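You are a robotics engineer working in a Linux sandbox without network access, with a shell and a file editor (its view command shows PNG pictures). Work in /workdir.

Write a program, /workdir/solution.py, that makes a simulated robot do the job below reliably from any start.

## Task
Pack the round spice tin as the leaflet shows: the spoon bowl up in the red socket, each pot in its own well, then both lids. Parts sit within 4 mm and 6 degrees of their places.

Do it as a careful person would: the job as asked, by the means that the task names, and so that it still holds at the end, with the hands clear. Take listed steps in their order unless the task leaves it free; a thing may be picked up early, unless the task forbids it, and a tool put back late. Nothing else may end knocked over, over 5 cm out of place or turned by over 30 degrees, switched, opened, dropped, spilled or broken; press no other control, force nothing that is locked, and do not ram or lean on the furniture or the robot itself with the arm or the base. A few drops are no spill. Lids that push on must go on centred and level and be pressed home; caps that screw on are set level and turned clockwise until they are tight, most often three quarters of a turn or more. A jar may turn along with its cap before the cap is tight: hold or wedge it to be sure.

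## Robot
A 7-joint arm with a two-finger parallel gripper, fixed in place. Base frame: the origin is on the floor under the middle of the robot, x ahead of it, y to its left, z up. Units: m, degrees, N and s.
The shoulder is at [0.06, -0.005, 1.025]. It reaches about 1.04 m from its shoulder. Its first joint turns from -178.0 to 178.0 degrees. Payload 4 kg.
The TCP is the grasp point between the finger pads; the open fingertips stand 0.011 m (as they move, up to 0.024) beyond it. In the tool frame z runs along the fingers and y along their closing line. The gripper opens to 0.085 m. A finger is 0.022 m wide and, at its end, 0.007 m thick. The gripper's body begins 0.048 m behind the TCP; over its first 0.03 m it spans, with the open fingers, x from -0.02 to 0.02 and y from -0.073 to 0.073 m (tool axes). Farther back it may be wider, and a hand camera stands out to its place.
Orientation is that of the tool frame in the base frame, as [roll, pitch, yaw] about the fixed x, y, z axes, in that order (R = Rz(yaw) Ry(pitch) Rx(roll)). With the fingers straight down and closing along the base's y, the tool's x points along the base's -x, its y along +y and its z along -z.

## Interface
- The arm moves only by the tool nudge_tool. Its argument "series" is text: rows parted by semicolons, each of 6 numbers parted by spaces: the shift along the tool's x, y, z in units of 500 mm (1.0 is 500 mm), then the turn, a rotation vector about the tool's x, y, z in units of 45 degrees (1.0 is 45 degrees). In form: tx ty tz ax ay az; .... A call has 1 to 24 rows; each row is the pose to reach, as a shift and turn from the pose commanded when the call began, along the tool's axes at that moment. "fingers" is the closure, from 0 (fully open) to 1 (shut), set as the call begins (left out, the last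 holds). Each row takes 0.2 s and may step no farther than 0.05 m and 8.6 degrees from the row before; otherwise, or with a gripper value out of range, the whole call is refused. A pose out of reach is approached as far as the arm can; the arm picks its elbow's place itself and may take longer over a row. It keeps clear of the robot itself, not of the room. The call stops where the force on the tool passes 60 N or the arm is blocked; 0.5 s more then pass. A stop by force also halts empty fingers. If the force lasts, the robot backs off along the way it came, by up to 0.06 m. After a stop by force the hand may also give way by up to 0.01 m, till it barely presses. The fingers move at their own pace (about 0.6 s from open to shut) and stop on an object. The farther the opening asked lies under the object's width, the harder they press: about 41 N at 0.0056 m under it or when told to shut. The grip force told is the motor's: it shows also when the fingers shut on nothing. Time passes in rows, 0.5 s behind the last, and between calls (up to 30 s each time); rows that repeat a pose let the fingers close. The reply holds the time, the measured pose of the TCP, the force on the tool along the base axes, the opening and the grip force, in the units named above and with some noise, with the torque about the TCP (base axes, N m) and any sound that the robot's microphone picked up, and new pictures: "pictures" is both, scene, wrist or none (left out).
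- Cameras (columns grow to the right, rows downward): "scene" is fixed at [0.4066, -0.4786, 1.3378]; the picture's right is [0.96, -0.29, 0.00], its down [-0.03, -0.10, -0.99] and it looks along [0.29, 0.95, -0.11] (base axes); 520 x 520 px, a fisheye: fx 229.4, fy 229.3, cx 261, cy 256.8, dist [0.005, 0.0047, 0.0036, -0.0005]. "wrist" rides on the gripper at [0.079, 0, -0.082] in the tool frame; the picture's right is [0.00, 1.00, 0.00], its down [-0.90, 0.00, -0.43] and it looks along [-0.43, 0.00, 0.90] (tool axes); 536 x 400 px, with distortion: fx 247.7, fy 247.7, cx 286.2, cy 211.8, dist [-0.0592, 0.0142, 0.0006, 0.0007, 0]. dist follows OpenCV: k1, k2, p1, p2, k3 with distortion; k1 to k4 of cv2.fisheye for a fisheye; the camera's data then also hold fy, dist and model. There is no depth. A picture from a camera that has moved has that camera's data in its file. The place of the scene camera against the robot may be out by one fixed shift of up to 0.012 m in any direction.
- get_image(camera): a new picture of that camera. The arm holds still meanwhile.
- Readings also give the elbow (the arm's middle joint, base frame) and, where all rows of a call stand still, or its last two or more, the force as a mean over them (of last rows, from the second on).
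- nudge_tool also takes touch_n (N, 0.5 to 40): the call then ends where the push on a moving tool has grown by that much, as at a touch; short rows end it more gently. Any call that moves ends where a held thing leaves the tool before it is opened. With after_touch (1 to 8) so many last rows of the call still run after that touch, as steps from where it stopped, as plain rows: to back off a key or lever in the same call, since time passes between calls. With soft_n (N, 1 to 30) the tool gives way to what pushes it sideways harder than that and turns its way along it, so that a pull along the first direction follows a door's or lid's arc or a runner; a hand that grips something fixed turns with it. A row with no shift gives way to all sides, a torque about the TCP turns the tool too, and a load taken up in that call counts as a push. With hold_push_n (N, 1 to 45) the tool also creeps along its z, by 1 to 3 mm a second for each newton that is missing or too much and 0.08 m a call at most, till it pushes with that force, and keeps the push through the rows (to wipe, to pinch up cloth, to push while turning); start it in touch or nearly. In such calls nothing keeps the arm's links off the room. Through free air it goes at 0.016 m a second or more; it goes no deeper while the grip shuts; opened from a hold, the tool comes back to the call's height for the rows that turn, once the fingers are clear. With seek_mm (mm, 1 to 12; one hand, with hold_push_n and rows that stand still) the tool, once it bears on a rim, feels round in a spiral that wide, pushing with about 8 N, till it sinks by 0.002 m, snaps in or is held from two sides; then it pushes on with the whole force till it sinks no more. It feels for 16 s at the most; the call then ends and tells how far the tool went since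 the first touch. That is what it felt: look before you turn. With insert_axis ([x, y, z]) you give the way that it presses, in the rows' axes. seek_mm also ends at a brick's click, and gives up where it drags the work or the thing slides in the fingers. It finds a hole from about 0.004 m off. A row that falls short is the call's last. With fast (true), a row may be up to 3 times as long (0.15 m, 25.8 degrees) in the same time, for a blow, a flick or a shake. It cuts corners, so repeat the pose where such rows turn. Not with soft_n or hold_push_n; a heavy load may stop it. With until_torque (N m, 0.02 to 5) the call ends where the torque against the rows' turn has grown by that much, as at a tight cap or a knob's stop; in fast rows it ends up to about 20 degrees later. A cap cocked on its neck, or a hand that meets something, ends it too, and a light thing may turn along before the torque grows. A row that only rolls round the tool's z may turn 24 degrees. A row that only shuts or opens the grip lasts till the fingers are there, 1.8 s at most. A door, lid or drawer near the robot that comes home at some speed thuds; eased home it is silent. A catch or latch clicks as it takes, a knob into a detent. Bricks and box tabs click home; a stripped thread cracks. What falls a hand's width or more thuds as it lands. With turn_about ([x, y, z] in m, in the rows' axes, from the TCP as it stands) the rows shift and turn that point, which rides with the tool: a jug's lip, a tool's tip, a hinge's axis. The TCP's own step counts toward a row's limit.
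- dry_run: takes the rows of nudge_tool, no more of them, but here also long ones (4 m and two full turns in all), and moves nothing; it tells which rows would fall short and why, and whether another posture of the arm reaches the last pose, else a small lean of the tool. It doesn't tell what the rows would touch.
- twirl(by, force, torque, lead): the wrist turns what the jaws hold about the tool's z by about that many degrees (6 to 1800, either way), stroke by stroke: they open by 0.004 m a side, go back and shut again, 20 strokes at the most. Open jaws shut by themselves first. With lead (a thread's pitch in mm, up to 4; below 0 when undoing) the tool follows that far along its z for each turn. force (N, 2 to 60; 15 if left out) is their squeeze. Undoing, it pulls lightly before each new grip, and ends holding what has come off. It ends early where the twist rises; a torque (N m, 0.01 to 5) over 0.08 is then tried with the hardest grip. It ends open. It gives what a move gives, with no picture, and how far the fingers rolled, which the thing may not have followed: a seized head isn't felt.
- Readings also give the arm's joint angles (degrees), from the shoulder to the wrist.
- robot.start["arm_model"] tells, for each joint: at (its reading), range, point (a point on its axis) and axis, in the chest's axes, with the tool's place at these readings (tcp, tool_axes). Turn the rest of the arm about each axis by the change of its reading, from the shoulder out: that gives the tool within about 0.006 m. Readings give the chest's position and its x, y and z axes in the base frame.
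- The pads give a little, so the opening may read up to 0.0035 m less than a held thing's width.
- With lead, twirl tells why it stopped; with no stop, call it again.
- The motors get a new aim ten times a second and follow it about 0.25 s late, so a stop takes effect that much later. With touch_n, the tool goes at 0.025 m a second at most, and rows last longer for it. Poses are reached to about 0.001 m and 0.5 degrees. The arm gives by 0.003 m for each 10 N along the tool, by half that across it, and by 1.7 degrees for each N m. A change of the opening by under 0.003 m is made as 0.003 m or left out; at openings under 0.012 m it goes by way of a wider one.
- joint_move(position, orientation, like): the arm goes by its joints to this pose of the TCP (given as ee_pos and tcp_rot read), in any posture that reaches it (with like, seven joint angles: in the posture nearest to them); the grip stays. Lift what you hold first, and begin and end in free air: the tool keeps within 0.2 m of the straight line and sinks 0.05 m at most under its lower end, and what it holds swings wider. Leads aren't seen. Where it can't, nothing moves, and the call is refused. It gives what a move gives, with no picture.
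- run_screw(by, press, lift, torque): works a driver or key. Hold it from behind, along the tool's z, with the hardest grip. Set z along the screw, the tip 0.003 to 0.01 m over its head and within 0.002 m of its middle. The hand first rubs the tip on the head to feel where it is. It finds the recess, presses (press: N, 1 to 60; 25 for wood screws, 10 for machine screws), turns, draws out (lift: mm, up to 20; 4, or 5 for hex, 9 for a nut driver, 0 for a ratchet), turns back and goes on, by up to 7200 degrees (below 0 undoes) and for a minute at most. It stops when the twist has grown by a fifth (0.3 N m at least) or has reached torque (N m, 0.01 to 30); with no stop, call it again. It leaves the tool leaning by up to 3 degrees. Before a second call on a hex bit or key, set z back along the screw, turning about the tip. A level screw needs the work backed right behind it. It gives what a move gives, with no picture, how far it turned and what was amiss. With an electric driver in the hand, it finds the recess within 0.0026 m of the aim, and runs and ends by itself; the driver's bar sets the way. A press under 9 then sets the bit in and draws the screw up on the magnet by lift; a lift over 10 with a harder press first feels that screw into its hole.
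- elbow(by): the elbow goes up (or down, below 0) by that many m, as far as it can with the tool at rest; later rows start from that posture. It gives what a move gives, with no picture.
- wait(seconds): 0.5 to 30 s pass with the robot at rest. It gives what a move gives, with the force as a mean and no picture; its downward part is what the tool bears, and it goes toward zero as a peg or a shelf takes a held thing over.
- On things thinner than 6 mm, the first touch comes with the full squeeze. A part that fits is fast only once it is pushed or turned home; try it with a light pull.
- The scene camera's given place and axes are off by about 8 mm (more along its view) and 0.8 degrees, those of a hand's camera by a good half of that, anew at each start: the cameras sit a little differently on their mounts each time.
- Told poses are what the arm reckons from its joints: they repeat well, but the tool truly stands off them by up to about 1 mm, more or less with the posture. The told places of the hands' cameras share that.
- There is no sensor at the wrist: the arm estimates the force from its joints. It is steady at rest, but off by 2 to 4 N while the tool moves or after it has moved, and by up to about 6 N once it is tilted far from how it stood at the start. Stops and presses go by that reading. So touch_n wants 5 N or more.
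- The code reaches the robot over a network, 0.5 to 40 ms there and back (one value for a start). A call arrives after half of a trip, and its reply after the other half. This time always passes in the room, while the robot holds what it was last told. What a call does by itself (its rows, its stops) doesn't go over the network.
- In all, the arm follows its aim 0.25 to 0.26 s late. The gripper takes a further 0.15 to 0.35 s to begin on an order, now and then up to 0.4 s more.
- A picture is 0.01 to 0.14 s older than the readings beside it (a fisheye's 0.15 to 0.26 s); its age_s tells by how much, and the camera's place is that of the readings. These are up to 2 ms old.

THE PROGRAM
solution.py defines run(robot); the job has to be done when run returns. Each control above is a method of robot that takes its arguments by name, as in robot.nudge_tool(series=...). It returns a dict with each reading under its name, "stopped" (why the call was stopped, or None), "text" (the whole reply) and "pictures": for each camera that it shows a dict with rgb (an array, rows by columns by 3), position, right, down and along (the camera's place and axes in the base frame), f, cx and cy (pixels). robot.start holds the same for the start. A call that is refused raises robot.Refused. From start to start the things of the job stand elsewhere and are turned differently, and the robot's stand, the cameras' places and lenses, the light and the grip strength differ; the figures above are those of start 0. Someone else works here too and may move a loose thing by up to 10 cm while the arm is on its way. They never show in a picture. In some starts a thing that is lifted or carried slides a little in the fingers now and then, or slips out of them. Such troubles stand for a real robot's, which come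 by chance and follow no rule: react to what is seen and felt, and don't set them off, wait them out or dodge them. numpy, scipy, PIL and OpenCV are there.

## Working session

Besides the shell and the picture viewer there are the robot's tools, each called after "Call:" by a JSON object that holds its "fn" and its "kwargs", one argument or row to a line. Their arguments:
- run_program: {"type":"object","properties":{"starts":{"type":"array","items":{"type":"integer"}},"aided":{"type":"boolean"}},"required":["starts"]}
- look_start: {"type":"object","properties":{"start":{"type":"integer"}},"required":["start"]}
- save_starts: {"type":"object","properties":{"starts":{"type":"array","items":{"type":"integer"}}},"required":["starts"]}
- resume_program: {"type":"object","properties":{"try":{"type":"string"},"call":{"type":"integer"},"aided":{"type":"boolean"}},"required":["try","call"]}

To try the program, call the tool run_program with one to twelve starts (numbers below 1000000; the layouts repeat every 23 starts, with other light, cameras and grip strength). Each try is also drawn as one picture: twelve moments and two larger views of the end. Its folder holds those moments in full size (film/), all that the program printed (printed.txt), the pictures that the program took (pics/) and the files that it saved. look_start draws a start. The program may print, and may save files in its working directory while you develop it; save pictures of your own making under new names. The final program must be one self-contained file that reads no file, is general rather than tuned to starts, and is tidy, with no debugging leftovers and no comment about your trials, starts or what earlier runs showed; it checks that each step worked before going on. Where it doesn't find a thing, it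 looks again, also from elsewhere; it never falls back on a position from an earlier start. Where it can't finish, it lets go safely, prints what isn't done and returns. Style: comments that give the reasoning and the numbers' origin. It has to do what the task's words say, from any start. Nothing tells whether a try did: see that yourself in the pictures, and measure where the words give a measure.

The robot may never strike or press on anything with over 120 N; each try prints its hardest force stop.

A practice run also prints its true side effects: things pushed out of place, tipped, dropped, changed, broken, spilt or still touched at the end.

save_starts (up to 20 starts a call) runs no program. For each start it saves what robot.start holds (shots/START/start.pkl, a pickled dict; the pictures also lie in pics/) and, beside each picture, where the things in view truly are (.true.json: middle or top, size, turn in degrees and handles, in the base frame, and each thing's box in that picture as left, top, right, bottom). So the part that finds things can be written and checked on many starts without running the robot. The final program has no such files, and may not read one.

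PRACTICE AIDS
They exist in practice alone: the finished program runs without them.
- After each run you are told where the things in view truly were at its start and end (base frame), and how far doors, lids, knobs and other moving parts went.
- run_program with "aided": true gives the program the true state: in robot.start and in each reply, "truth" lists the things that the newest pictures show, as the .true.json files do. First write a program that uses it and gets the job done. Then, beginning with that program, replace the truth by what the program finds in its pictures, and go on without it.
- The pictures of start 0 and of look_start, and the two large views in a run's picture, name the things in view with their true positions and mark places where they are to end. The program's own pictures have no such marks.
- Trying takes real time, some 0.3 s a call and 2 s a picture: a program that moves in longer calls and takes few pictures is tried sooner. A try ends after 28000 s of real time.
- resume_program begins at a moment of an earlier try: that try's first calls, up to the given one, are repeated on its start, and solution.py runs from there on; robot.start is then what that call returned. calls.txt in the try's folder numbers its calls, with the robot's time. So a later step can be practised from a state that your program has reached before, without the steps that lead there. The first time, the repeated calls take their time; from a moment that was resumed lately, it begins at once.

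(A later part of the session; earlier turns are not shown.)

```bash
cd /workdir && ls && cat mk.sh && wc -l src/*.py && cat src/a_base.py src/b_vision.py
```

```text
S.pkl
aided.py
ba.py
base.py
cal.py
col.py
core.py
dev.py
e1.py
ed.py
explore1.py
lay.pkl
lf.py
logs.py
m2.pkl
mk.sh
mont.py
mounts.pkl
pics
prof.py
rl.py
runs
shots
sm.py
solution.py
sp.py
src
src_v1
src_v2
start0
sweep.py
sweep2.py
t1.py
t10.py
t11.py
t12.py
t13.py
t14.py
t15.py
t16.py
t17.py
t18.py
t19.py
t2.py
t20.py
t21.py
t22.py
t23.py
t24.py
t3.py
t4.py
t5.py
t6.py
t7.py
t7b.py
t8.py
t9.py
v
x_spoon.py
x_turn.py
#!/bin/sh
cd /workdir; cat src/[a-f]_*.py > core.py
if [ "$1" = final ]; then cp core.py solution.py; else cat core.py src/z_debug.py $1 > solution.py; fi
python -c "import solution"; wc -l core.py
  166 src/a_base.py
  260 src/b_vision.py
  114 src/c_things.py
  290 src/d_scene.py
   89 src/e_arm.py
  394 src/f_job.py
   62 src/z_debug.py
 1375 total
"""Packs the round spice tin as its leaflet shows: the spoon, the seven pots, then both lids.

All seeing is done with the hand camera. It first calibrates its own mount; things are then found
by fitting their known outlines to the pictures' edges, and pots are told apart by colour. Each part
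is looked at before the grasp, in the hand and in its place, and is lowered by touch. A step that
fails is repeated from a new look.

Lengths are in m and angles in degrees. The parts' sizes were measured in calibrated close-ups.
"""
import copy
import itertools
from collections import Counter, namedtuple

import cv2
import numpy as np
from scipy.optimize import least_squares, linear_sum_assignment
from scipy.spatial.transform import Rotation

UP = np.array([0.0, 0.0, 1.0])


class Trouble(Exception):
    """A step did not work out."""


# ---------------------------------------------------------------------------------------- geometry

def wrap(angle):
    return (angle + 180) % 360 - 180


def unit(angle):
    """Level unit vector(s) at that angle from x."""
    a = np.radians(angle)
    return np.stack([np.cos(a), np.sin(a), np.zeros_like(a)], -1)


def bearing(v):
    return np.degrees(np.arctan2(v[1], v[0]))


def level(v):
    """Length of the level part."""
    return np.linalg.norm(np.asarray(v)[..., :2], axis=-1)


def turn(axes, angles):
    return Rotation.from_euler(axes, angles, degrees=True).as_matrix()


def rotvec(matrix):
    return Rotation.from_matrix(matrix).as_rotvec(degrees=True)


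def spin(vector):
    return Rotation.from_rotvec(vector, degrees=True).as_matrix()


class Pose(namedtuple('Pose', 'at axes')):
    """A point and three axes (the matrix's columns)."""

    def __call__(self, points):
        return self.at + np.asarray(points) @ self.axes.T

    def __matmul__(self, other):
        return Pose(self(other.at), self.axes @ other.axes)

    def inverse(self):
        return Pose(-self.axes.T @ self.at, self.axes.T)

    def shifted(self, by):
        return Pose(self.at + by, self.axes)

    def at_height(self, z):
        return Pose(np.r_[self.at[:2], z], self.axes)

    @property
    def tilt(self):
        return np.degrees(np.arccos(np.clip(self.axes[2, 2], -1, 1)))


def upright(at, yaw=0.0):
    return Pose(np.array(at, float), turn('z', yaw))


# ----------------------------------------------------------------------------------- the arm's build

SHOULDER = np.array([0.06, -0.005, 1.025])
UPPER_ARM, FOREARM, WRIST_TO_TCP = 0.4208, 0.3143, 0.3095       # from the robot's arm model
CAMERA = np.array([0.077, 0.0, -0.082])                         # in the tool frame; for aiming only
CAMERA_TILT = 25.4                                              # toward the fingers
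OPEN = 0.085
RELEASE = 0.007                                                 # added to the opening to let go
EMPTY = 0.002                                                   # the thinnest part, the spoon's bowl, reads 2.9 mm


def attitude(side, lean):
    """Tool axes with the camera toward `side` and the fingers tipped that way by `lean`."""
    return turn('z', side) @ turn('y', -lean) @ np.diag([1.0, -1.0, -1.0])


def heading(tool):
    """The `side` of a tool pose, read from its closing line."""
    return bearing(tool.axes[:, 1]) + 90


def leaning(tool):
    """The `lean` of a tool pose."""
    return np.degrees(np.arctan2(tool.axes[2, 0], -tool.axes[2, 2]))


def azimuth(point):
    return bearing(point - SHOULDER)


def twist(tool):
    """The heading against the arm's plane, which is about the last joint's angle."""
    return wrap(heading(tool) - azimuth(tool.at))


def reachable(tool):
    """Whether the arm gets there elbow up, not quite stretched and with the wrist bent under 110.

    The upper arm has to lean forward: when it stands upright, the shoulder may flip over.
    """
    wrist = tool.at - WRIST_TO_TCP * tool.axes[:, 2] - SHOULDER
    far = np.linalg.norm(wrist)
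    if not 0.3 < far < UPPER_ARM + FOREARM - 0.013:
        return False
    out = wrist / far
    along = (UPPER_ARM ** 2 - FOREARM ** 2 + far ** 2) / (2 * far)
    elbow = along * out + np.sqrt(UPPER_ARM ** 2 - along ** 2) * (UP - out * out[2]) / level(out)
    return (elbow @ unit(bearing(wrist)) > UPPER_ARM * np.sin(np.radians(5))
            and (wrist - elbow) @ tool.axes[:, 2] > FOREARM * np.cos(np.radians(110)))


def nearest(tool, allowed):
    """That pose, drawn in toward the robot or pushed out as little as it takes to be allowed."""
    out = unit(azimuth(tool.at))
    others = (tool.shifted(sign * far * out) for far in np.arange(0, 0.2, 0.005) for sign in (-1, 1))
    return next(filter(allowed, others), tool)


def fingertip(gap):
    """How far the tips stand beyond the TCP: 11 mm when open, more as their 57 mm links swing in."""
    return 0.011 + np.sqrt(0.0571 ** 2 - (0.0376 - (OPEN - gap) / 2) ** 2) - 0.0437


def finger_pieces(gap):
    """The fingers at this opening as convex pieces, each as its corners in the tool frame."""
    y, z = gap / 2, fingertip(gap)
    pieces = [(0.0110, [(y, z), (y + 0.007, z), (y + 0.009, z - 0.038), (y, z - 0.038)]),
              (0.0140, [(y + 0.008, z - 0.030), (y + 0.031, z - 0.046), (y + 0.031, z - 0.056),
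                        (y + 0.003, z - 0.050)]),
              (0.0195, [(y + 0.002, z - 0.040), (y + 0.015, z - 0.040), (0.024, -0.078), (0.006, -0.078)]),
              (0.0140, [(y + 0.018, z - 0.047), (y + 0.031, z - 0.047), (0.073, -0.072), (0.04, -0.09)])]
    return [np.array([(x, sign * py, pz) for py, pz in profile for x in (-half, half)])
            for half, profile in pieces for sign in (1, -1)]


def hand_points(gap):
    """Points all over the fingers, the wrist and the camera, for keeping clear of things."""
    fingers = [np.linspace(c, np.roll(c, 2, 0), 8).reshape(-1, 3) for c in finger_pieces(gap)]
    wrist = [0.045 * unit(np.arange(0.0, 360, 20)) + z * UP for z in np.arange(-0.075, -0.3, -0.02)]
    camera = CAMERA + list(itertools.product((-0.02, 0, 0.02), (-0.03, 0, 0.03), (-0.03, -0.01, 0.01)))
    return np.concatenate(fingers + wrist + [camera])


# ------------------------------------------------------------------------------------------ seeing

BOARD_COLOUR = np.array([0.33, 0.44, 0.57])      # as parts of the white pot's red, green and blue


def edge_field(image, seen):
    """Per pixel: the edge's direction as a doubled-angle vector, about 1 long at a clean edge; and `seen`.

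    Each edge is weighed against its surroundings and the picture's own grain, so that the faint
    outline of the clear lid counts like a glaring one, whatever the light.
    """
    image = cv2.GaussianBlur(image.astype(np.float32), (0, 0), 0.9)
    gx, gy = np.atleast_3d(cv2.Scharr(image, -1, 1, 0), cv2.Scharr(image, -1, 0, 1))
    xx, yy, xy = (gx * gx).sum(2), (gy * gy).sum(2), (gx * gy).sum(2)
    power = xx + yy
    grain = np.percentile(power[seen], 30) if seen.any() else 1.0
    weight = seen / (0.5 * power + 1.5 * cv2.GaussianBlur(power, (0, 0), 2.5) + 6 * grain + 1e-3)
    return np.dstack([(xx - yy) * weight, 2 * xy * weight, seen]).astype(np.float32)


def tool_pose(reply):
    return Pose(np.array(reply['ee_pos']), turn('xyz', reply['tcp_rot']))


class View:
    """A picture of the hand camera. `mount` is the camera's true pose as seen from its told one."""

    def __init__(self, reply, mount, white=None):
        pic = reply['pictures']['wrist']
        self.image = np.ascontiguousarray(pic['rgb'], np.uint8)
        self.lens = np.array([[pic['f'], 0, pic['cx']], [0, pic.get('fy', pic['f']), pic['cy']], [0, 0, 1.0]])
        self.dist = np.array(pic.get('dist', np.zeros(5)), float)
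        u, _, vt = np.linalg.svd(np.c_[pic['right'], pic['down'], pic['along']])    # the axes come rounded
        self.camera = Pose(np.array(pic['position']), u @ vt) @ mount
        self.tool = tool_pose(reply)
        self.fields = {}
        self.seen = np.zeros(self.image.shape[:2], bool)
        self.seen[4:-4, 4:-4] = True
        for corners in finger_pieces(reply['finger_gap']):
            self.seen &= ~self.covered(self.tool(corners))
        self.white = self.find_white(white)

    def covered(self, points):
        """The pixels within the hull of these points, and 2 more all round."""
        cover = np.zeros(self.seen.shape, np.uint8)
        cv2.fillConvexPoly(cover, cv2.convexHull(np.round(self.project(points)).astype(np.int32)), 1)
        return cv2.dilate(cover, np.ones((5, 5), np.uint8)) > 0

    def find_white(self, known):
        """What white looks like in this light, judged by the board: the bluest thing about."""
        pixels = (cv2.blur(self.image, (5, 5))[self.seen] + 1.0) / BOARD_COLOUR
        blue = np.log(pixels[:, 2] / pixels[:, 0])
        if known is None:       # a look over the table, of which the board fills a tenth
            return np.median(pixels[blue > np.percentile(blue, 94) - 0.12], 0)
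        board = np.abs(blue - np.log(known[2] / known[0])) < 0.08        # only the exposure changes
        return known * (np.median(pixels[board, 1]) / known[1] if board.mean() > 0.05 else 1)

    def variant(self, image=None, seen=None):
        other = copy.copy(self)
        other.image = self.image if image is None else image
        other.seen = self.seen if seen is None else self.seen & seen
        other.fields = {}
        return other

    def brass(self):
        """The picture as green less blue, in which the spoon stands out of the grey tin and red socket."""
        return self.variant(image=(self.image @ ([0, 100, -100] / self.white)).astype(np.float32))

    def project(self, points):
        q = (points - self.camera.at) @ self.camera.axes
        z = np.maximum(q[..., 2], 0.005)
        x, y = q[..., 0] / z, q[..., 1] / z
        r2 = np.minimum(x * x + y * y, 4.0)     # the lens model holds only inside the picture
        k1, k2, p1, p2, k3 = self.dist
        g = 1 + r2 * (k1 + r2 * (k2 + r2 * k3))
        u = x * g + 2 * p1 * x * y + p2 * (r2 + 2 * x * x)
        v = y * g + 2 * p2 * x * y + p1 * (r2 + 2 * y * y)
        return np.stack([u * self.lens[0, 0] + self.lens[0, 2], v * self.lens[1, 1] + self.lens[1, 2]], -1)

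    def rays(self, pixels):
        """Unit rays through these pixels, in the camera's axes."""
        flat = cv2.undistortPointsIter(np.asarray(pixels, float).reshape(-1, 1, 2), self.lens, self.dist,
                                       None, None, (cv2.TERM_CRITERIA_COUNT, 20, 0))[:, 0]
        rays = np.c_[flat, np.ones(len(flat))]
        return rays / np.linalg.norm(rays, axis=1, keepdims=True)

    def sample(self, points):
        """The picture's values at a two-dimensional array of points, and which of those are seen."""
        pixels = self.project(points).astype(np.float32)
        return (cv2.remap(self.image, pixels, None, cv2.INTER_LINEAR),
                cv2.remap(self.seen.astype(np.uint8), pixels, None, cv2.INTER_NEAREST) > 0)

    def field(self, blur):
        if blur not in self.fields:
            self.fields[blur] = (cv2.GaussianBlur(self.field(0), (0, 0), blur) if blur
                                 else edge_field(self.image, self.seen))
        return self.fields[blur]


def calibrate(views):
    """How the camera truly sits on its mount, which is told only to about 10 mm and 1 degree.

    With the right mount, the rays to a speck of the room from any two arm poses meet. Also gives
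    the number of ray pairs that then meet within half a pixel.
    """
    sift = cv2.SIFT_create(nfeatures=1500, contrastThreshold=0.015)
    specks = []
    for view in views:
        grey = cv2.cvtColor(view.image, cv2.COLOR_RGB2GRAY)
        grey = cv2.convertScaleAbs(grey, alpha=200 / max(np.percentile(grey, 98), 1))
        keys, marks = sift.detectAndCompute(grey, view.seen.astype(np.uint8))
        if len(keys) > 10:
            # OpenCV's SIFT doubles the picture first, which shifts its points by a quarter pixel.
            specks.append((view.camera, view.rays(np.array([k.pt for k in keys]) - 0.25), marks))
    pairs = []
    for (one, rays, marks), (other, other_rays, other_marks) in itertools.combinations(specks, 2):
        match = np.array([(m.queryIdx, m.trainIdx) for m, n in cv2.BFMatcher().knnMatch(marks, other_marks, k=2)
                          if m.distance < 0.65 * n.distance])
        if len(match) >= 8 and np.linalg.norm(one.at - other.at) > 0.03:
            pairs.append((one, rays[match[:, 0]], other, other_rays[match[:, 1]]))

    def misses(x):
        mount = Pose(x[:3] / 1000, spin(x[3:] / 10))     # mm and tenths of a degree
        out = [x / 100]                                  # keeps a poorly shown figure near zero
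        for one, rays, other, other_rays in pairs:
            one, other = one @ mount, other @ mount
            a, b = rays @ one.axes.T, other_rays @ other.axes.T
            na, nb = np.cross(other.at - one.at, a), np.cross(other.at - one.at, b)
            out.append(views[0].lens[0, 0] * (na * b).sum(1) / np.sqrt((na ** 2 + nb ** 2).sum(1)))
        return np.concatenate(out)

    x = np.zeros(6)
    for pixels in (3, 1, 0.4):
        x = least_squares(misses, x, loss='cauchy', f_scale=pixels).x
    return Pose(x[:3] / 1000, spin(x[3:] / 10)), int((np.abs(misses(x)[6:]) < 0.5).sum())


# An outline is a list of pieces. A piece takes the eye's place in the thing's own frame and gives
# points on the edges seen from there, with their directions.

def ring(radius, z, drop=0.0, count=48, centre=(0.0, 0.0)):
    """A circle about the thing's z; on the side facing the eye it shows `drop` lower (a cylinder)."""
    normals = unit(np.arange(count) * 360.0 / count)
    points = np.r_[centre[:2], z] + radius * normals

    def piece(eye):
        facing = ((eye - points) * normals).sum(1) > 0
        return points - np.outer(facing * drop, UP), np.cross(UP, normals)
    return piece


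def line(start, end, count):
    points, way = np.linspace(start, end, count), np.subtract(end, start)
    return lambda eye: (points, np.tile(way / np.linalg.norm(way), (count, 1)))


def cylinder(radius, low, high, count):
    """A cylinder about the thing's z, seen from the side: its flanks and what shows of its ends."""
    normals = unit(np.arange(2 * count) * 180.0 / count)

    def piece(eye):
        grazed = unit(bearing(eye) + np.degrees(np.arccos(min(radius / level(eye), 1))) * np.array([1, -1]))
        points = [radius * grazed + z * UP for z in np.linspace(low, high, count)]
        ways = [np.tile(UP, (2 * count, 1))]
        for z, open_end in ((low, eye[2] < low), (high, eye[2] > high)):
            shown = normals[(normals @ eye > radius) | open_end]
            points.append(radius * shown + z * UP)
            ways.append(np.cross(UP, shown))
        return np.concatenate(points), np.concatenate(ways)
    return piece


def trace(outline, eye):
    return [np.concatenate(part) for part in zip(*(piece(eye) for piece in outline))]


def support(views, outline, pose, changes=np.zeros((1, 6)), blur=0):
    """How well the pictures' edges follow the outline: 0 by chance, 0.5 to 0.8 for the real thing.

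    One figure for each change of the pose (a shift and a turn, in the pose's own axes).
    """
    places, axes = pose(changes[:, :3])[:, None], (pose.axes @ spin(changes[:, 3:])).transpose(0, 2, 1)
    total = seen = size = 0
    for view in views:
        points, ways = trace(outline, pose.inverse()(view.camera.at))
        points = places + points @ axes
        pixels = view.project(points)
        du, dv = np.moveaxis(view.project(points + 1e-4 * ways @ axes) - pixels, -1, 0)
        field = cv2.remap(view.field(blur), pixels.astype(np.float32), None, cv2.INTER_LINEAR)
        along = (field[..., 0] * (dv * dv - du * du) - field[..., 1] * 2 * du * dv) / (du * du + dv * dv + 1e-12)
        total, seen, size = total + along.sum(1), seen + field[..., 2].sum(1), size + points.shape[1]
    # A pose gains nothing by hiding: at least a quarter of the outline counts as seen.
    return total / np.maximum(seen, size / 4)


def fit(views, outline, pose, shift, turning=(0, 0, 0), pivot=0.0, blurs=(2, 2, 1, 1, 1, 0, 0, 0, 0)):
    """The pose near this one that the edges support best, and that support.

    `shift` and `turning` tell how far off it may be along and about its own axes; it turns about a
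    point `pivot` over its origin. Poses are drawn round it; the best tenth is kept and drawn round
    again, on ever sharper edges.
    """
    rng = np.random.default_rng(0)
    scale = np.diag(np.r_[np.broadcast_to(shift, 3), turning])
    free = scale.diagonal() > 0
    scale[3:, :3] = np.cross(pivot * UP, np.radians(scale[3:, 3:]))
    mean, cover = np.zeros(6), np.eye(6)
    for blur in blurs:
        draws = rng.multivariate_normal(mean, cover, 240) * free
        # Straying costs a little, or a chance edge would settle what one picture hardly shows.
        scores = support(views, outline, pose, draws @ scale, blur) - 0.004 * (draws ** 2).sum(1)
        best = draws[np.argsort(-scores)[:24]]
        cover = 0.75 * (best - mean).T @ (best - mean) / len(best) + 0.1 * cover
        mean = best.mean(0)
    pose = pose @ Pose((mean @ scale)[:3], spin((mean @ scale)[3:]))
    return pose, float(support(views, outline, pose)[0])


def scan(views, outline, z, area, count, turns=(np.eye(3),), eye=UP):
    """The `count` likeliest poses with their origin at height z; `area` is two opposite corners.

    The outline is flattened onto that height as it looks from `eye`, given from its origin.
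    """
    def flatten(points):
        return (eye + (points - eye) * eye[2] / (eye[2] - points[:, 2:]))[:, :2]

    step = 0.0015
    shapes = [[part @ axes.T for part in trace(outline, axes.T @ eye)] for axes in turns]
    shapes = [(flatten(points), (flatten(points + 1e-4 * ways) - flatten(points)).T) for points, ways in shapes]
    half = int(max(level(points).max() for points, _ in shapes) / step) + 2
    xs, ys = (np.arange(low - half * step, high + half * step, step) for low, high in zip(*area))
    grid = np.stack(np.meshgrid(xs, ys, [z], indexing='ij'), -1)[:, :, 0]
    field = cv2.GaussianBlur(sum(edge_field(*view.sample(grid)) for view in views), (0, 0), 0.8)
    scores = []
    for points, ways in shapes:
        doubled = 2 * np.radians(bearing(ways))
        kernel = np.zeros((2 * half + 1, 2 * half + 1, 3), np.float32)
        np.add.at(kernel, tuple(np.round(points.T / step).astype(int) + half),
                  np.c_[np.cos(doubled), -np.sin(doubled), np.ones(len(points))])
        a, b, seen = (cv2.filter2D(field[..., k], -1, kernel[..., k])[half:-half, half:-half] for k in range(3))
        scores.append((a + b) / np.maximum(seen, len(points) * max(0.6, len(views) / 4)))
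    best = np.max(scores, 0)
    peaks = np.argwhere((best == cv2.dilate(best, np.ones((13, 13), np.uint8))) & (best > 0.1))
    peaks = peaks[np.argsort(-best[tuple(peaks.T)])[:count]]
    return [Pose(grid[i + half, j + half], turns[np.argmax([s[i, j] for s in scores])]) for i, j in peaks]


def colour(views, points):
    """Red less green and green less blue, as parts of the three's sum; and that sum's logarithm.

    Taken from the darker half of the samples, since the lamp's glare can whiten most of a lid.
    """
    samples = np.concatenate([values[seen] / view.white for view in views
                              for values, seen in [view.sample(points[None])]])
    if len(samples) < len(points) / 4:
        return np.full(3, 9.0)
    r, g, b = np.median(samples[np.argsort(samples.sum(1))[:len(samples) // 2 + 1]], 0) + 0.02
    return np.array([(r - g) / (r + g + b), (g - b) / (r + g + b), np.log(r + g + b)])
```

```bash
cd /workdir && cat src/c_things.py src/d_scene.py
```

```text
# -------------------------------------------------------------------------------------- the things

BOARD_HEIGHT = 0.789        # a first guess only: the height of the tin's rim settles it
BOARD_THICKNESS = 0.009
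WORK_AREA = (0.38, -0.55), (0.92, 0.85)      # the part of the table that the arm can serve

# The leaflet's steps in order, and each pot's well: its angle from the red socket, anticlockwise
# from above (None: the middle one).
WELLS = {'red': 150, 'yellow': -150, 'white': None, 'brown': 90, 'green': -90, 'orange': 30, 'black': -30}
STEPS = ['spoon', *WELLS, 'clear lid', 'steel lid']

# As `colour` gives them.
COLOURS = {'red': (0.37, 0.03, 0.2), 'yellow': (0.11, 0.26, 0.55), 'white': (-0.01, 0.0, 1.1),
           'brown': (0.10, 0.08, 0.1), 'green': (-0.10, 0.18, 0.35), 'orange': (0.28, 0.15, 0.45),
           'black': (0.0, -0.02, -0.3), 'rest': (0.08, 0.11, 0.35), 'spoon': (0.10, 0.27, -0.1)}

# The tin's frame: the origin in the middle of its rim, x toward the socket.
TIN_HEIGHT = 0.0857
TIN_FLOOR = 0.004 - TIN_HEIGHT
SOCKET_MOUTH = np.array([0.078, 0.0, 0.029 - TIN_HEIGHT])
RIM = [ring(0.0928, 0, count=64), ring(0.096, 0, count=64)]
# The spoon's handle has this play each way in the socket. Its bowl weighs it outward, so it stands
# upright only against the socket's outer side.
SPOON_PLAY = 0.0014
SPOON_SPOT = np.array([SOCKET_MOUTH[0] + SPOON_PLAY, 0.0, 0.0])


def well(name):
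    return np.zeros(3) if WELLS[name] is None else 0.061 * unit(WELLS[name])


def tin_inside(packed):
    """The edges that tell how the tin is turned: its empty wells and the lids of the packed pots."""
    return [ring(0.0248, TIN_FLOOR + POT.foot, 0.0058, 32, well(name)) if name in packed
            else ring(0.030, TIN_FLOOR + 0.0105, 0, 32, well(name)) for name in WELLS if WELLS[name] is not None]


def spoon_bowl(eye):
    """A flat ellipsoid beside the handle's axis. Its outline is that of a ball, stretched."""
    middle, size = np.array([-0.0015, 0, 0]), np.array([0.0015, 0.008, 0.011])
    sight = (eye - middle) / size
    across = np.cross(UP, sight) / level(sight)
    upward = np.cross(sight, across) / np.linalg.norm(sight)
    c, s, _ = unit(np.arange(-60.0, 241, 12.5)).T[:, :, None]       # the handle joins below
    ways = size * (c * upward - s * across)
    return middle + size * (c * across + s * upward), ways / np.linalg.norm(ways, axis=1, keepdims=True)


def spoon_handle(length, count):
    """The handle's flanks down to `length` under the bowl's middle; it widens from 4.4 to 6.6 mm."""
    depth = np.linspace(0.013, length, count)

    def piece(eye):
        across = np.cross(UP, eye) / level(eye)
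        half = np.hypot(np.interp(depth, (0.012, 0.047), (0.0022, 0.0033)) * across[1], 0.0017 * across[0])
        middle, flank = np.outer(-depth, UP), np.outer(half, across)
        return np.r_[middle + flank, middle - flank], np.tile(UP, (2 * count, 1))
    return piece


# outline: what shows of it as it stands; held: what shows of it in the hand; foot: how far its
# origin lies over its underside; knob: how far over its origin the knob begins; width: the knob's;
# radius: its own; seat: its origin's height over the tin's rim when in place; entry: how far over
# that it begins to go in; slack: how far short of its seat it may be let go, to drop in by itself.
Kind = namedtuple('Kind', 'outline held foot knob width radius seat entry slack')

POT_TOP = [ring(0.0248, 0, 0.0058), ring(0.0072, 0.016, 0.016, 16)]         # origin: middle of its lid
POT = Kind(POT_TOP, POT_TOP + [ring(0.0245, -0.0345)], foot=0.0383, knob=0.0, width=0.0148, radius=0.0255,
           seat=TIN_FLOOR + 0.0383, entry=0.012, slack=0.005)
CLEAR_TOP = [ring(0.0922, 0, 0.002, 64), ring(0.008, 0.013, 0, 24)]
CLEAR_LID = Kind(CLEAR_TOP, CLEAR_TOP, foot=0.002, knob=0.001, width=0.016, radius=0.092,
                 seat=0.066 - TIN_HEIGHT, entry=0.022, slack=0.004)
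STEEL_TOP = [ring(0.097, 0, 0.002, 64), ring(0.0875, 0, 0, 32), ring(0.012, 0.0235, 0.019, 24)]
STEEL_LID = Kind(STEEL_TOP, STEEL_TOP, foot=0.0105, knob=0.0055, width=0.0237, radius=0.097,
                 seat=0.0885 - TIN_HEIGHT, entry=0.008, slack=0.006)
# The spoon's origin is the middle of its bowl, with x toward the back of the bowl. It has no
# knob, so it is held by the bowl's edges.
SPOON = Kind([spoon_bowl, spoon_handle(0.025, 8)],
             [spoon_bowl, spoon_handle(0.045, 14), line((0.0012, -0.002, -0.047), (0.0012, 0.002, -0.047), 10)],
             foot=0.047, knob=-0.006, width=0.016, radius=0.009, seat=TIN_FLOOR + 0.047, entry=0.025, slack=0.004)
KINDS = {'spoon': SPOON, **{name: POT for name in WELLS}, 'clear lid': CLEAR_LID, 'steel lid': STEEL_LID}

# A pot or the spoon that has fallen over lies with its x up. The likely heights of its origin over
# the board, each with its tilt: the spoon may lie flat, lean on its rest, or stick in the rest's hole.
FALLEN = 25     # a thing that stands leans by half of that at most
POT_FALLS = [(0.021, 90)]
SPOON_FALLS = [(0.0, 90), (0.002, 120), (0.025, 65), (0.05, 35)]
LYING_POT = [cylinder(0.0245, -0.037, -0.0058, 12), cylinder(0.0248, -0.0058, 0, 6), cylinder(0.0072, 0.002, 0.016, 6)]

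# The spoon's rest is a 40 mm square block, 22 mm high; the spoon's tip stands 4 mm over its foot.
REST_HEIGHT = 0.022
REST = [line(0.02 * unit(a) + 0.018 * unit(a + 90), 0.02 * unit(a) - 0.018 * unit(a + 90), 12)
        for a in (0.0, 90.0, 180.0, 270.0)]

# The leaflet is an A3 sheet that leans back by 29 degrees; the origin is the middle of its foot.
LEAFLET_HALF = 0.211
LEAFLET_SLOPE = turn('y', 29) @ UP
LEAFLET = [line((0, -0.2, 0), (0, 0.2, 0), 16)] + [
    line((0, y, 0) + 0.01 * LEAFLET_SLOPE, (0, y, 0) + 0.2 * LEAFLET_SLOPE, 16) for y in (-LEAFLET_HALF, LEAFLET_HALF)]

FACE = np.concatenate([r * unit(np.arange(0.0, 360, 15)) for r in (0.012, 0.016, 0.019)])   # beside a knob
BOWL = np.array([(-0.0015, y, z) for y in np.linspace(-0.004, 0.004, 5) for z in np.linspace(-0.006, 0.006, 7)])


def colour_miss(measured, name):
    """How far a colour lies from the named thing's, in units of the scatter between pictures.

    Glare and shade pale a colour by up to 40 % but leave its hue.
    """
    hue, bright = np.array(COLOURS[name][:2]), COLOURS[name][2]
    strength = np.clip(measured[:2] @ hue / (hue @ hue), 0.6, 1.25)
    return float(np.hypot(np.linalg.norm(measured[:2] - strength * hue) / 0.02, (measured[2] - bright) / 0.3))


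def grip_pose(kind, side, lean):
    """The tool that holds a thing, in the thing's frame."""
    axes, sin, cos = attitude(side, lean), abs(np.sin(np.radians(lean))), np.cos(np.radians(lean))
    if kind is SPOON:
        # Off the pads' middle, which keeps the knuckles from the tin's wall; and over most of the
        # bowl's length, unless the spoon has fallen and only the fingertips can get beside it.
        depth = 0.0045 if abs(lean) > FALLEN else 0.009
        return Pose(-axes @ (-0.0065, 0, fingertip(kind.width) - depth), axes)
    # The knob passes through the pads' last 24 mm, and the fingers stay 2 mm off the lid under it.
    middle = (kind.knob + 0.002 + 0.011 * sin + max(0.012 * cos, -kind.radius * cos)) * UP
    return Pose(middle - (fingertip(kind.width) - 0.012) * axes[:, 2], axes)


def square(centre, half):
    return centre[:2] - half, centre[:2] + half


def best_of(found):
    """The (pose, support) pair with the most support."""
    return max(found, key=lambda pair: pair[1], default=(None, 0))


def cheapest(plans):
    """The (tool pose, cost) pair with the least cost."""
    return min(plans, key=lambda plan: plan[1])


class Scene:
    """Where things are, as last seen, and which hand poses that allows."""

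    def __init__(self):
        self.board = BOARD_HEIGHT
        self.tin = self.leaflet = self.rest = None
        self.poses = {}         # the spoon, pots and lids, wherever they are
        self.homes = {}         # where each stood before the hand touched it; only these may have fallen
        self.packed = []

    # ------------------------------------------------------------------------------- finding things

    def find_tin(self, views, area):
        """Searches for the rim; the tin's turn stays as it was."""
        pose, score = best_of(fit(views, RIM, pose, (0.002, 0.002, 0.003))
                              for pose in scan(views, RIM, self.board + TIN_HEIGHT, area, 2))
        if score < 0.4:
            return False
        self.tin = Pose(pose.at, self.tin.axes if self.tin else np.eye(3))
        return True

    def follow_tin(self, view, height=0.001):
        """Refines the tin's place; False if it is no longer there."""
        pose, score = fit([view], RIM, self.tin, (0.001, 0.001, height), blurs=(1, 1, 0, 0, 0, 0))
        if score < 0.45 or level(pose.at - self.tin.at) > 0.004:
            return False
        self.tin = pose.at_height(self.tin.at[2])
        return True

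    def orient_tin(self, view):
        """The wells give the tin's turn but for sixths of a circle; the red socket settles those."""
        inside = tin_inside(self.packed)
        turns = np.outer(np.arange(-30, 30, 1.5), (0, 0, 0, 0, 0, 1))
        tin = self.tin @ upright((0, 0, 0), turns[np.argmax(support([view], inside, self.tin, turns, 1)), 5])
        if not self.homes:      # later on the socket may be hidden, and the turn is known
            sixths = [tin @ upright((0, 0, 0), 60 * k) for k in range(6)]
            red = np.array([colour([view], pose(SOCKET_MOUTH + 0.3 * FACE))[0] for pose in sixths])
            red[red > 1] = 0        # hidden
            if red.max() < np.sort(red)[-2] + 0.05:
                return False
            tin = sixths[np.argmax(red)]
        turned, score = fit([view], inside, tin, 0.0005, (0, 0, 1), blurs=(1, 0, 0, 0, 0))
        self.tin = Pose(self.tin.at, turned.axes)
        return score > 0.2

    def find_leaflet(self, views):
        """It stands behind the tin, along the board; the hand has to keep off it."""
        foot = upright((0, 0, self.board - BOARD_THICKNESS))
        places = np.array([(x, y, 0, 0, 0, 0) for x in np.arange(0.6, 0.95, 0.005)
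                           for y in np.arange(-0.4, 0.8, 0.007)])
        scores = np.concatenate([support(views, LEAFLET, foot, part, 2) for part in np.array_split(places, 8)])
        foot = foot.shifted(places[np.argmax(scores), :3])
        self.leaflet = fit(views, LEAFLET, foot, (0.003, 0.003, 0), (0, 0, 1))[0]

    def stands(self, pose, foot, raised=0.008):
        """Whether a thing with its origin there is on the table, the board or something that much higher."""
        return -BOARD_THICKNESS - 0.006 < pose.at[2] - foot - self.board < raised

    def inside(self, pose):
        return level(pose.at - self.tin.at) < 0.096

    def candidates(self, views, name, area, count):
        """Standing things of that kind, with their support. Once handled, it may be askew or on the tin."""
        kind, handled = KINDS[name], name in self.homes
        heights = [self.board + kind.foot - (BOARD_THICKNESS / 2 if kind is POT else 0)]
        heights += [self.tin.at[2] + kind.seat + over for over in (0, kind.entry) if handled]
        found = [fit(views, kind.outline, pose, (0.002, 0.002, 0.004), (3 * handled, 3 * handled, 0))
                 for z in heights for pose in scan(views, kind.outline[:1], z, area, count)]
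        return sorted(((pose, score) for pose, score in found
                       if score > 0.27 and self.stands(pose, kind.foot, 0.1 if handled else 0.008)),
                      key=lambda pair: -pair[1])

    def find_pots(self, views, name, area):
        """Gives each colour to one of the pots in sight, so that all fit best."""
        found = [(pose, score) for pose, score in self.candidates(views, name, area, 14)
                 if not self.inside(pose) or support(views, POT_TOP[1:], pose)[0] > 0.35]    # wells have no knob
        found = [f for k, f in enumerate(found) if all(level(f[0].at - g[0].at) > 0.03 for g in found[:k])]
        shades = [colour(views, pose(FACE)) for pose, _ in found]
        # In units of the colours' scatter, a poor outline costs up to 3 and leaving a colour out 4.5.
        doubts = [10 * max(0.57 - score, 0) for _, score in found]
        cost = [[colour_miss(shade, pot) + doubt for shade, doubt in zip(shades, doubts)] + [4.5] * len(WELLS)
                for pot in WELLS]
        return {pot: found[k][0] for pot, k in zip(WELLS, linear_sum_assignment(cost)[1]) if k < len(found)}

    def find_lid(self, views, name, area):
        """Plates and saucers are round too, so the knob has to show as well."""
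        pose, score = best_of((pose, score + support(views, KINDS[name].outline[-1:], pose)[0])
                              for pose, score in self.candidates(views, name, area, 3))
        return {name: pose} if score > 0.75 else {}

    def find_spoon(self, views, name, area):
        """From above the spoon is a mere sliver, so it is looked for in its wooden rest."""
        turns = [turn('z', angle) for angle in range(-40, 50, 10)]
        found = [fit(views, REST, pose, 0.002, (0, 0, 4))
                 for pose in scan(views, REST, self.board + REST_HEIGHT, area, 4, turns)]
        rest, score = best_of((pose, score) for pose, score in found if self.stands(pose, REST_HEIGHT)
                              and colour_miss(colour(views, pose(0.85 * FACE)), 'rest') < 2.5)
        if score < 0.4:
            return {}
        self.rest, pose = rest, rest.at_height(self.board + 0.004 + SPOON.foot)
        if name in self.homes:      # at first it is square to the rest; if it slid back in, it may face anywhere
            hole = upright((0, 0, -0.038))
            pose, score = best_of(fit(views, SPOON.outline, pose @ Pose(hole.at, turn('yz', angles)) @ hole.inverse(),
                                      (0.0007, 0.0007, 0), (3, 5, 10), hole.at[2])
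                                  for angles in itertools.product((-9, 9), range(0, 360, 30)))
        return {name: pose} if score >= 0.4 else {}

    def find_fallen(self, views, name, area):
        """A lying thing looks different from each side, so the area is searched in tiles of 9 cm."""
        outline, falls = (SPOON.held, SPOON_FALLS) if name == 'spoon' else (LYING_POT, POT_FALLS)
        tiles = (np.arange(low + 0.04, high, 0.09) for low, high in zip(*area))
        found = []
        for x, y, (height, tilt) in itertools.product(*tiles, falls):
            tile = np.array([x, y, self.board + height])
            view = min(views, key=lambda view: level(view.camera.at - tile))
            turns = [turn('zyz', (180, tilt, side)) for side in range(0, 360, 10)]
            for pose in scan([view], outline, tile[2], square(tile, 0.045), 2, turns, view.camera.at - tile):
                if name == 'spoon' and colour_miss(colour([view], pose(BOWL)), name) > 3:
                    continue
                # The other views tell how high it lies along the line of sight, and at what slope.
                sight = pose.inverse()(view.camera.at) / (view.camera.at - tile)[2]
                changes = np.array([(*sight * rise, 0, slope, 0) for rise in np.arange(-0.015, 0.016, 0.003)
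                                    for slope in range(-15, 16, 5)])
                best = changes[np.argmax(support(views, outline, pose, changes, 1))]
                found.append(fit(views, outline, pose @ Pose(best[:3], spin(best[3:])), 0.0015, (4, 4, 0), -0.02))
        pose, score = best_of(found)
        return {name: pose} if score > 0.4 else {}

    def find(self, views, name, area):
        """Searches the area for that thing; notes it and any other pots that turn up."""
        kind = KINDS[name]
        finder = self.find_pots if kind is POT else self.find_spoon if kind is SPOON else self.find_lid
        found = finder(views, name, area)
        if name in self.homes and name not in found and 'lid' not in name:
            found.update(self.find_fallen(views, name, area))
        self.poses.update({other: pose for other, pose in found.items() if other not in self.packed})
        return name in found

    def confirm(self, views, name):
        """Refines a thing's pose from close by; False if the newest view doesn't show it there."""
        kind, known, handled = KINDS[name], self.poses[name], name in self.homes
        outline = kind.outline
        if known.tilt > FALLEN:
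            outline = kind.held if kind is SPOON else LYING_POT
            pose, _ = fit(views, outline, known, 0.0015, (3, 4, 0), -0.02)
        elif kind is SPOON:
            pose, _ = fit(views, outline, known, (0.0015, 0.0015, 0), (2 * handled,) * 3)
        else:
            pose, _ = fit(views, outline, known, (0.001, 0.001, 0.002), (handled, handled, 0))
        if support(views[-1:], outline, pose)[0] < 0.35 or level(pose.at - known.at) > 0.005:
            return False
        self.poses[name] = pose
        return True

    def goal(self, name):
        """The thing's place in the tin; the spoon's hollow faces the wall, as on the leaflet."""
        at = SPOON_SPOT if name == 'spoon' else well(name) if name in WELLS else np.zeros(3)
        return self.tin @ upright(at + KINDS[name].seat * UP, 180)

    def seated(self, view, name):
        """Whether the view shows a pot or lid in its place. One picture tells height and tilt only for a lid."""
        goal, is_lid = self.goal(name), name not in WELLS
        pose, score = fit([view], KINDS[name].outline, goal, (0.0015, 0.0015, 0.002 * is_lid), (is_lid, is_lid, 0))
        return score > 0.3 and np.linalg.norm(pose.at - goal.at) < 0.0035 and pose.tilt < 3

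    # ------------------------------------------------------------------------------ choosing poses

    def off_leaflet(self, points):
        q = self.leaflet.inverse()(points)
        front = q @ np.cross(LEAFLET_SLOPE, (0, 1, 0))
        return np.hypot(np.maximum(front, 0), np.maximum(np.abs(q[:, 1]) - LEAFLET_HALF, 0)).min()

    def room(self, tool, hand, name):
        """How far the hand's points stay from everything but the named thing."""
        points = tool(hand)

        def off(centre, inner, outer, top):
            r = level(points - centre)
            return np.hypot(np.maximum(np.maximum(inner - r, r - outer), 0), np.maximum(points[:, 2] - top, 0)).min()

        rim = self.tin.at
        if self.inside(tool):       # there is a ledge, 22 mm down, for the clear lid
            gaps = [off(rim, 0.0928, 0.13, rim[2]), off(rim, 0.089, 0.13, rim[2] - 0.022)]
        else:
            gaps = [off(rim, 0, 0.096, rim[2])]
        for other in {*self.poses, *self.packed} - {name}:
            kind, at = KINDS[other], (self.goal(other) if other in self.packed else self.poses[other]).at
            gaps += [off(at, 0, kind.radius, at[2] + kind.knob), off(at, 0, kind.width / 2, at[2] + kind.knob + 0.02)]
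        if self.rest:
            q = self.rest.inverse()(points)
            gaps.append(np.linalg.norm(np.maximum(np.c_[np.abs(q[:, :2]) - 0.02, q[:, 2]], 0), axis=1).min())
        return min(*gaps, self.off_leaflet(points))

    def aloft(self, tool, name=None, grip=None):
        """That pose raised until the hand and what it holds pass well over the tin's rim."""
        hanging = tool.at[2] - tool(hand_points(0.02))[:, 2].min()
        if name:
            hanging = max(hanging, tool.at[2] - (tool @ grip.inverse()).at[2] + KINDS[name].foot)
        return tool.at_height(max(tool.at[2], self.tin.at[2] + hanging + 0.022))

    def strain(self, tool, hand, name, grip, least):
        """A cost for working in that pose, which rises as room or reach get tight."""
        if abs(twist(tool)) > 170 or not reachable(tool):
            return np.inf
        high = self.aloft(tool, name, grip)
        room, drawn_in = self.room(tool, hand, name), level(nearest(high, reachable).at - high.at)
        if room < least or drawn_in > 0.025:
            return np.inf
        return 2000 * max(0.008 - room, 0) + 1500 * drawn_in + abs(twist(tool)) / 15

    def plan_placing(self, name, grip, goal, sides=range(0, 360, 15), least=0.0001):
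        """The cheapest tool pose that puts the held thing at the goal, and its cost."""
        hand = hand_points(KINDS[name].width + RELEASE)
        if name == 'spoon':
            # Pushed onto the socket's floor it would swivel, so it is let go over it, as high as the
            # knuckles need. The socket is 25 mm deep and guides it from there.
            # The hand fits in one way only, even if the spoon has turned in it.
            for drop in np.arange(0.0015, 0.014, 0.001):
                tool = goal @ upright(drop * UP, -90 * round(heading(grip) / 90)) @ grip
                cost = self.strain(tool, hand, name, grip, least) + 8000 * drop
                if cost < np.inf:
                    break
            return tool, cost
        tools = [goal @ upright((0, 0, 0), side - heading(goal @ grip)) @ grip for side in sides]    # it is round
        return cheapest((tool, self.strain(tool, hand, name, grip, least)) for tool in tools)

    def grips(self, name):
        """Ways to hold a thing, each with what it costs later on."""
        kind, pose = KINDS[name], self.poses[name]
        if pose.tilt > FALLEN:
            # A fallen thing is taken from above, best with the camera toward its top. A pot is
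            # righted more easily from its knob's side.
            slants = (0, -10, 10, -20) if kind is SPOON else (-30, -15, 0, 15)
            for slant, roll in itertools.product(slants, (0, -7, 7, -14, 14, -28, 28)):
                cost, lean = abs(slant - slants[0]) / 3 + 2 * abs(roll), max(pose.tilt + slant, FALLEN + 1)
                yield grip_pose(kind, 180 + roll, lean), cost
                if slant <= 0:
                    yield grip_pose(kind, roll, -lean), cost + 15
            return
        # A thing stays upright only if the hand leans the same at both ends, and far places need a lean.
        ahead = azimuth(pose.at) - bearing(pose.axes[:, 0])
        for lean in range(-20, 50, 5):
            # Only a leaning camera sees the tin past the steel lid's edge.
            cost = abs(lean - (25 if kind is STEEL_LID else 0)) + 10 * (lean < 0)
            cost += self.plan_placing(name, grip_pose(kind, 0, lean), self.goal(name), least=0.0007)[1]
            for side in (0, 180) if kind is SPOON else ahead + np.arange(0, 360, 15):
                yield grip_pose(kind, side, lean), cost + 100 * (kind is SPOON and side == 180)

    def plan_grasp(self, name):
        """The grip and opening that suit both the thing's present place and its goal."""
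        best = np.inf, None, None
        for grip, later in sorted(self.grips(name), key=lambda pair: pair[1]):
            for spare in (0.022, 0.012, RELEASE) if later < best[0] else ():
                gap = KINDS[name].width + spare
                cost = self.strain(self.poses[name] @ grip, hand_points(gap), name, grip, 0.0005)
                cost += later + 800 * (0.022 - spare)
                if cost < best[0]:
                    best = cost, grip, gap
        if best[1] is None:
            raise Trouble('there is no room or reach for the hand')
        return best[1:]
```

```bash
cd /workdir && cat src/e_arm.py
```

```text
# ------------------------------------------------------------------------------------------ moving

class Arm:
    """Moves to poses in the base frame. Every move starts from the measured pose and is checked."""

    def __init__(self, robot):
        self.robot, self.reply = robot, robot.start
        self.holding = False

    @property
    def tool(self):
        return tool_pose(self.reply)

    @property
    def gap(self):
        return self.reply['finger_gap']

    def unfold(self, tool):
        """Takes the elbow-up posture with a straight wrist, which `reachable` and `twist` assume."""
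        angles = Rotation.from_matrix(tool.axes).as_euler('xyz', degrees=True)
        self.reply = self.robot.joint_move(position=tool.at.tolist(), orientation=angles.tolist(),
                                           like=[float(azimuth(tool.at)), 20, 0, 80, 0, 55, 0])

    def send(self, poses, gap=None, **options):
        steps = [self.tool.inverse() @ pose for pose in poses]
        series = ';'.join(' '.join('%.5f' % v for v in (*step.at / 0.5, *rotvec(step.axes) / 45)) for step in steps)
        if gap is not None:
            options['fingers'] = float(np.clip(1 - gap / OPEN, 0, 1))
        self.reply = self.robot.nudge_tool(series=series, **options)
        if self.holding and (self.gap < EMPTY or 'left the tool' in (self.reply['stopped'] or '')):
            self.holding = False
            raise Trouble('it slipped out of the fingers')

    def path(self, goal, step, allowed=lambda tool: True):
        """Poses along the straightest allowed way; the hand turns the way round that its last joint can."""
        start = self.tool
        first, last = (azimuth(pose.at) + twist(pose) for pose in (start, goal))
        leaning = turn('z', -first) @ start.axes
        change = rotvec(turn('z', -last) @ goal.axes @ leaning.T)
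        angle = np.hypot(np.linalg.norm(change), last - first)
        count = int(max(np.linalg.norm(goal.at - start.at) / step, angle / 8)) + 1      # a row: 50 mm, 8.6 degrees
        while count < 120:
            poses = [nearest(Pose(start.at + t * (goal.at - start.at),
                                  turn('z', first + t * (last - first)) @ spin(t * change) @ leaning), allowed)
                     for t in np.arange(1, count + 1) / count]
            steps = [a.inverse() @ b for a, b in zip([start] + poses, poses)]
            if all(np.linalg.norm(s.at) < 0.048 and np.linalg.norm(rotvec(s.axes)) < 8.4 for s in steps):
                return poses
            count += 1 + count // 4
        raise Trouble('there is no way there')

    def move(self, goal, step=0.04, allowed=lambda tool: True, gap=None, picture=False):
        """A move through free air. A picture needs the arm at rest, so the last pose is repeated."""
        for _ in range(5):      # long ways take several calls, and a pressed arm first springs back
            poses = self.path(goal, step, allowed)
            if len(poses) > 22:
                self.send(poses[:22], gap)
            else:
                self.send(poses + poses[-1:] * (2 if picture else 1), gap, pictures='wrist' if picture else 'none')
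            if self.reply['stopped']:
                raise Trouble('the arm was stopped: %s' % self.reply['stopped'])
            off = self.tool.inverse() @ poses[-1]
            if len(poses) <= 22 and np.linalg.norm(off.at) < 0.003 and np.linalg.norm(rotvec(off.axes)) < 1.5:
                return
        raise Trouble('the arm did not get there')

    def feel(self, goal, force=7):
        """Goes toward the pose until it touches. The force reading errs by up to 4 N while moving."""
        poses = self.path(goal, max(0.003, np.linalg.norm(goal.at - self.tool.at) / 22))
        self.send(poses[:24], touch_n=force)
        return bool(self.reply['stopped'])

    def press(self):
        """Push fits take up to 45 N. The arm gives about 1 mm a newton, which is taken back afterwards."""
        if not self.feel(self.tool.shifted(-0.045 * UP), 40):
            self.send([self.tool.shifted(0.045 * UP)] * 2)

    def fingers(self, gap):
        """They take up to 0.75 s to begin and 0.6 s to move."""
        self.holding = False
        self.send([self.tool] * 5, gap)

    def grip(self, width):
        self.fingers(0.0)
        if not EMPTY < self.gap < width + 0.003:
            raise Trouble('the fingers closed to %.1f mm, not on its %.0f mm' % (1000 * self.gap, 1000 * width))
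        self.holding = True
```

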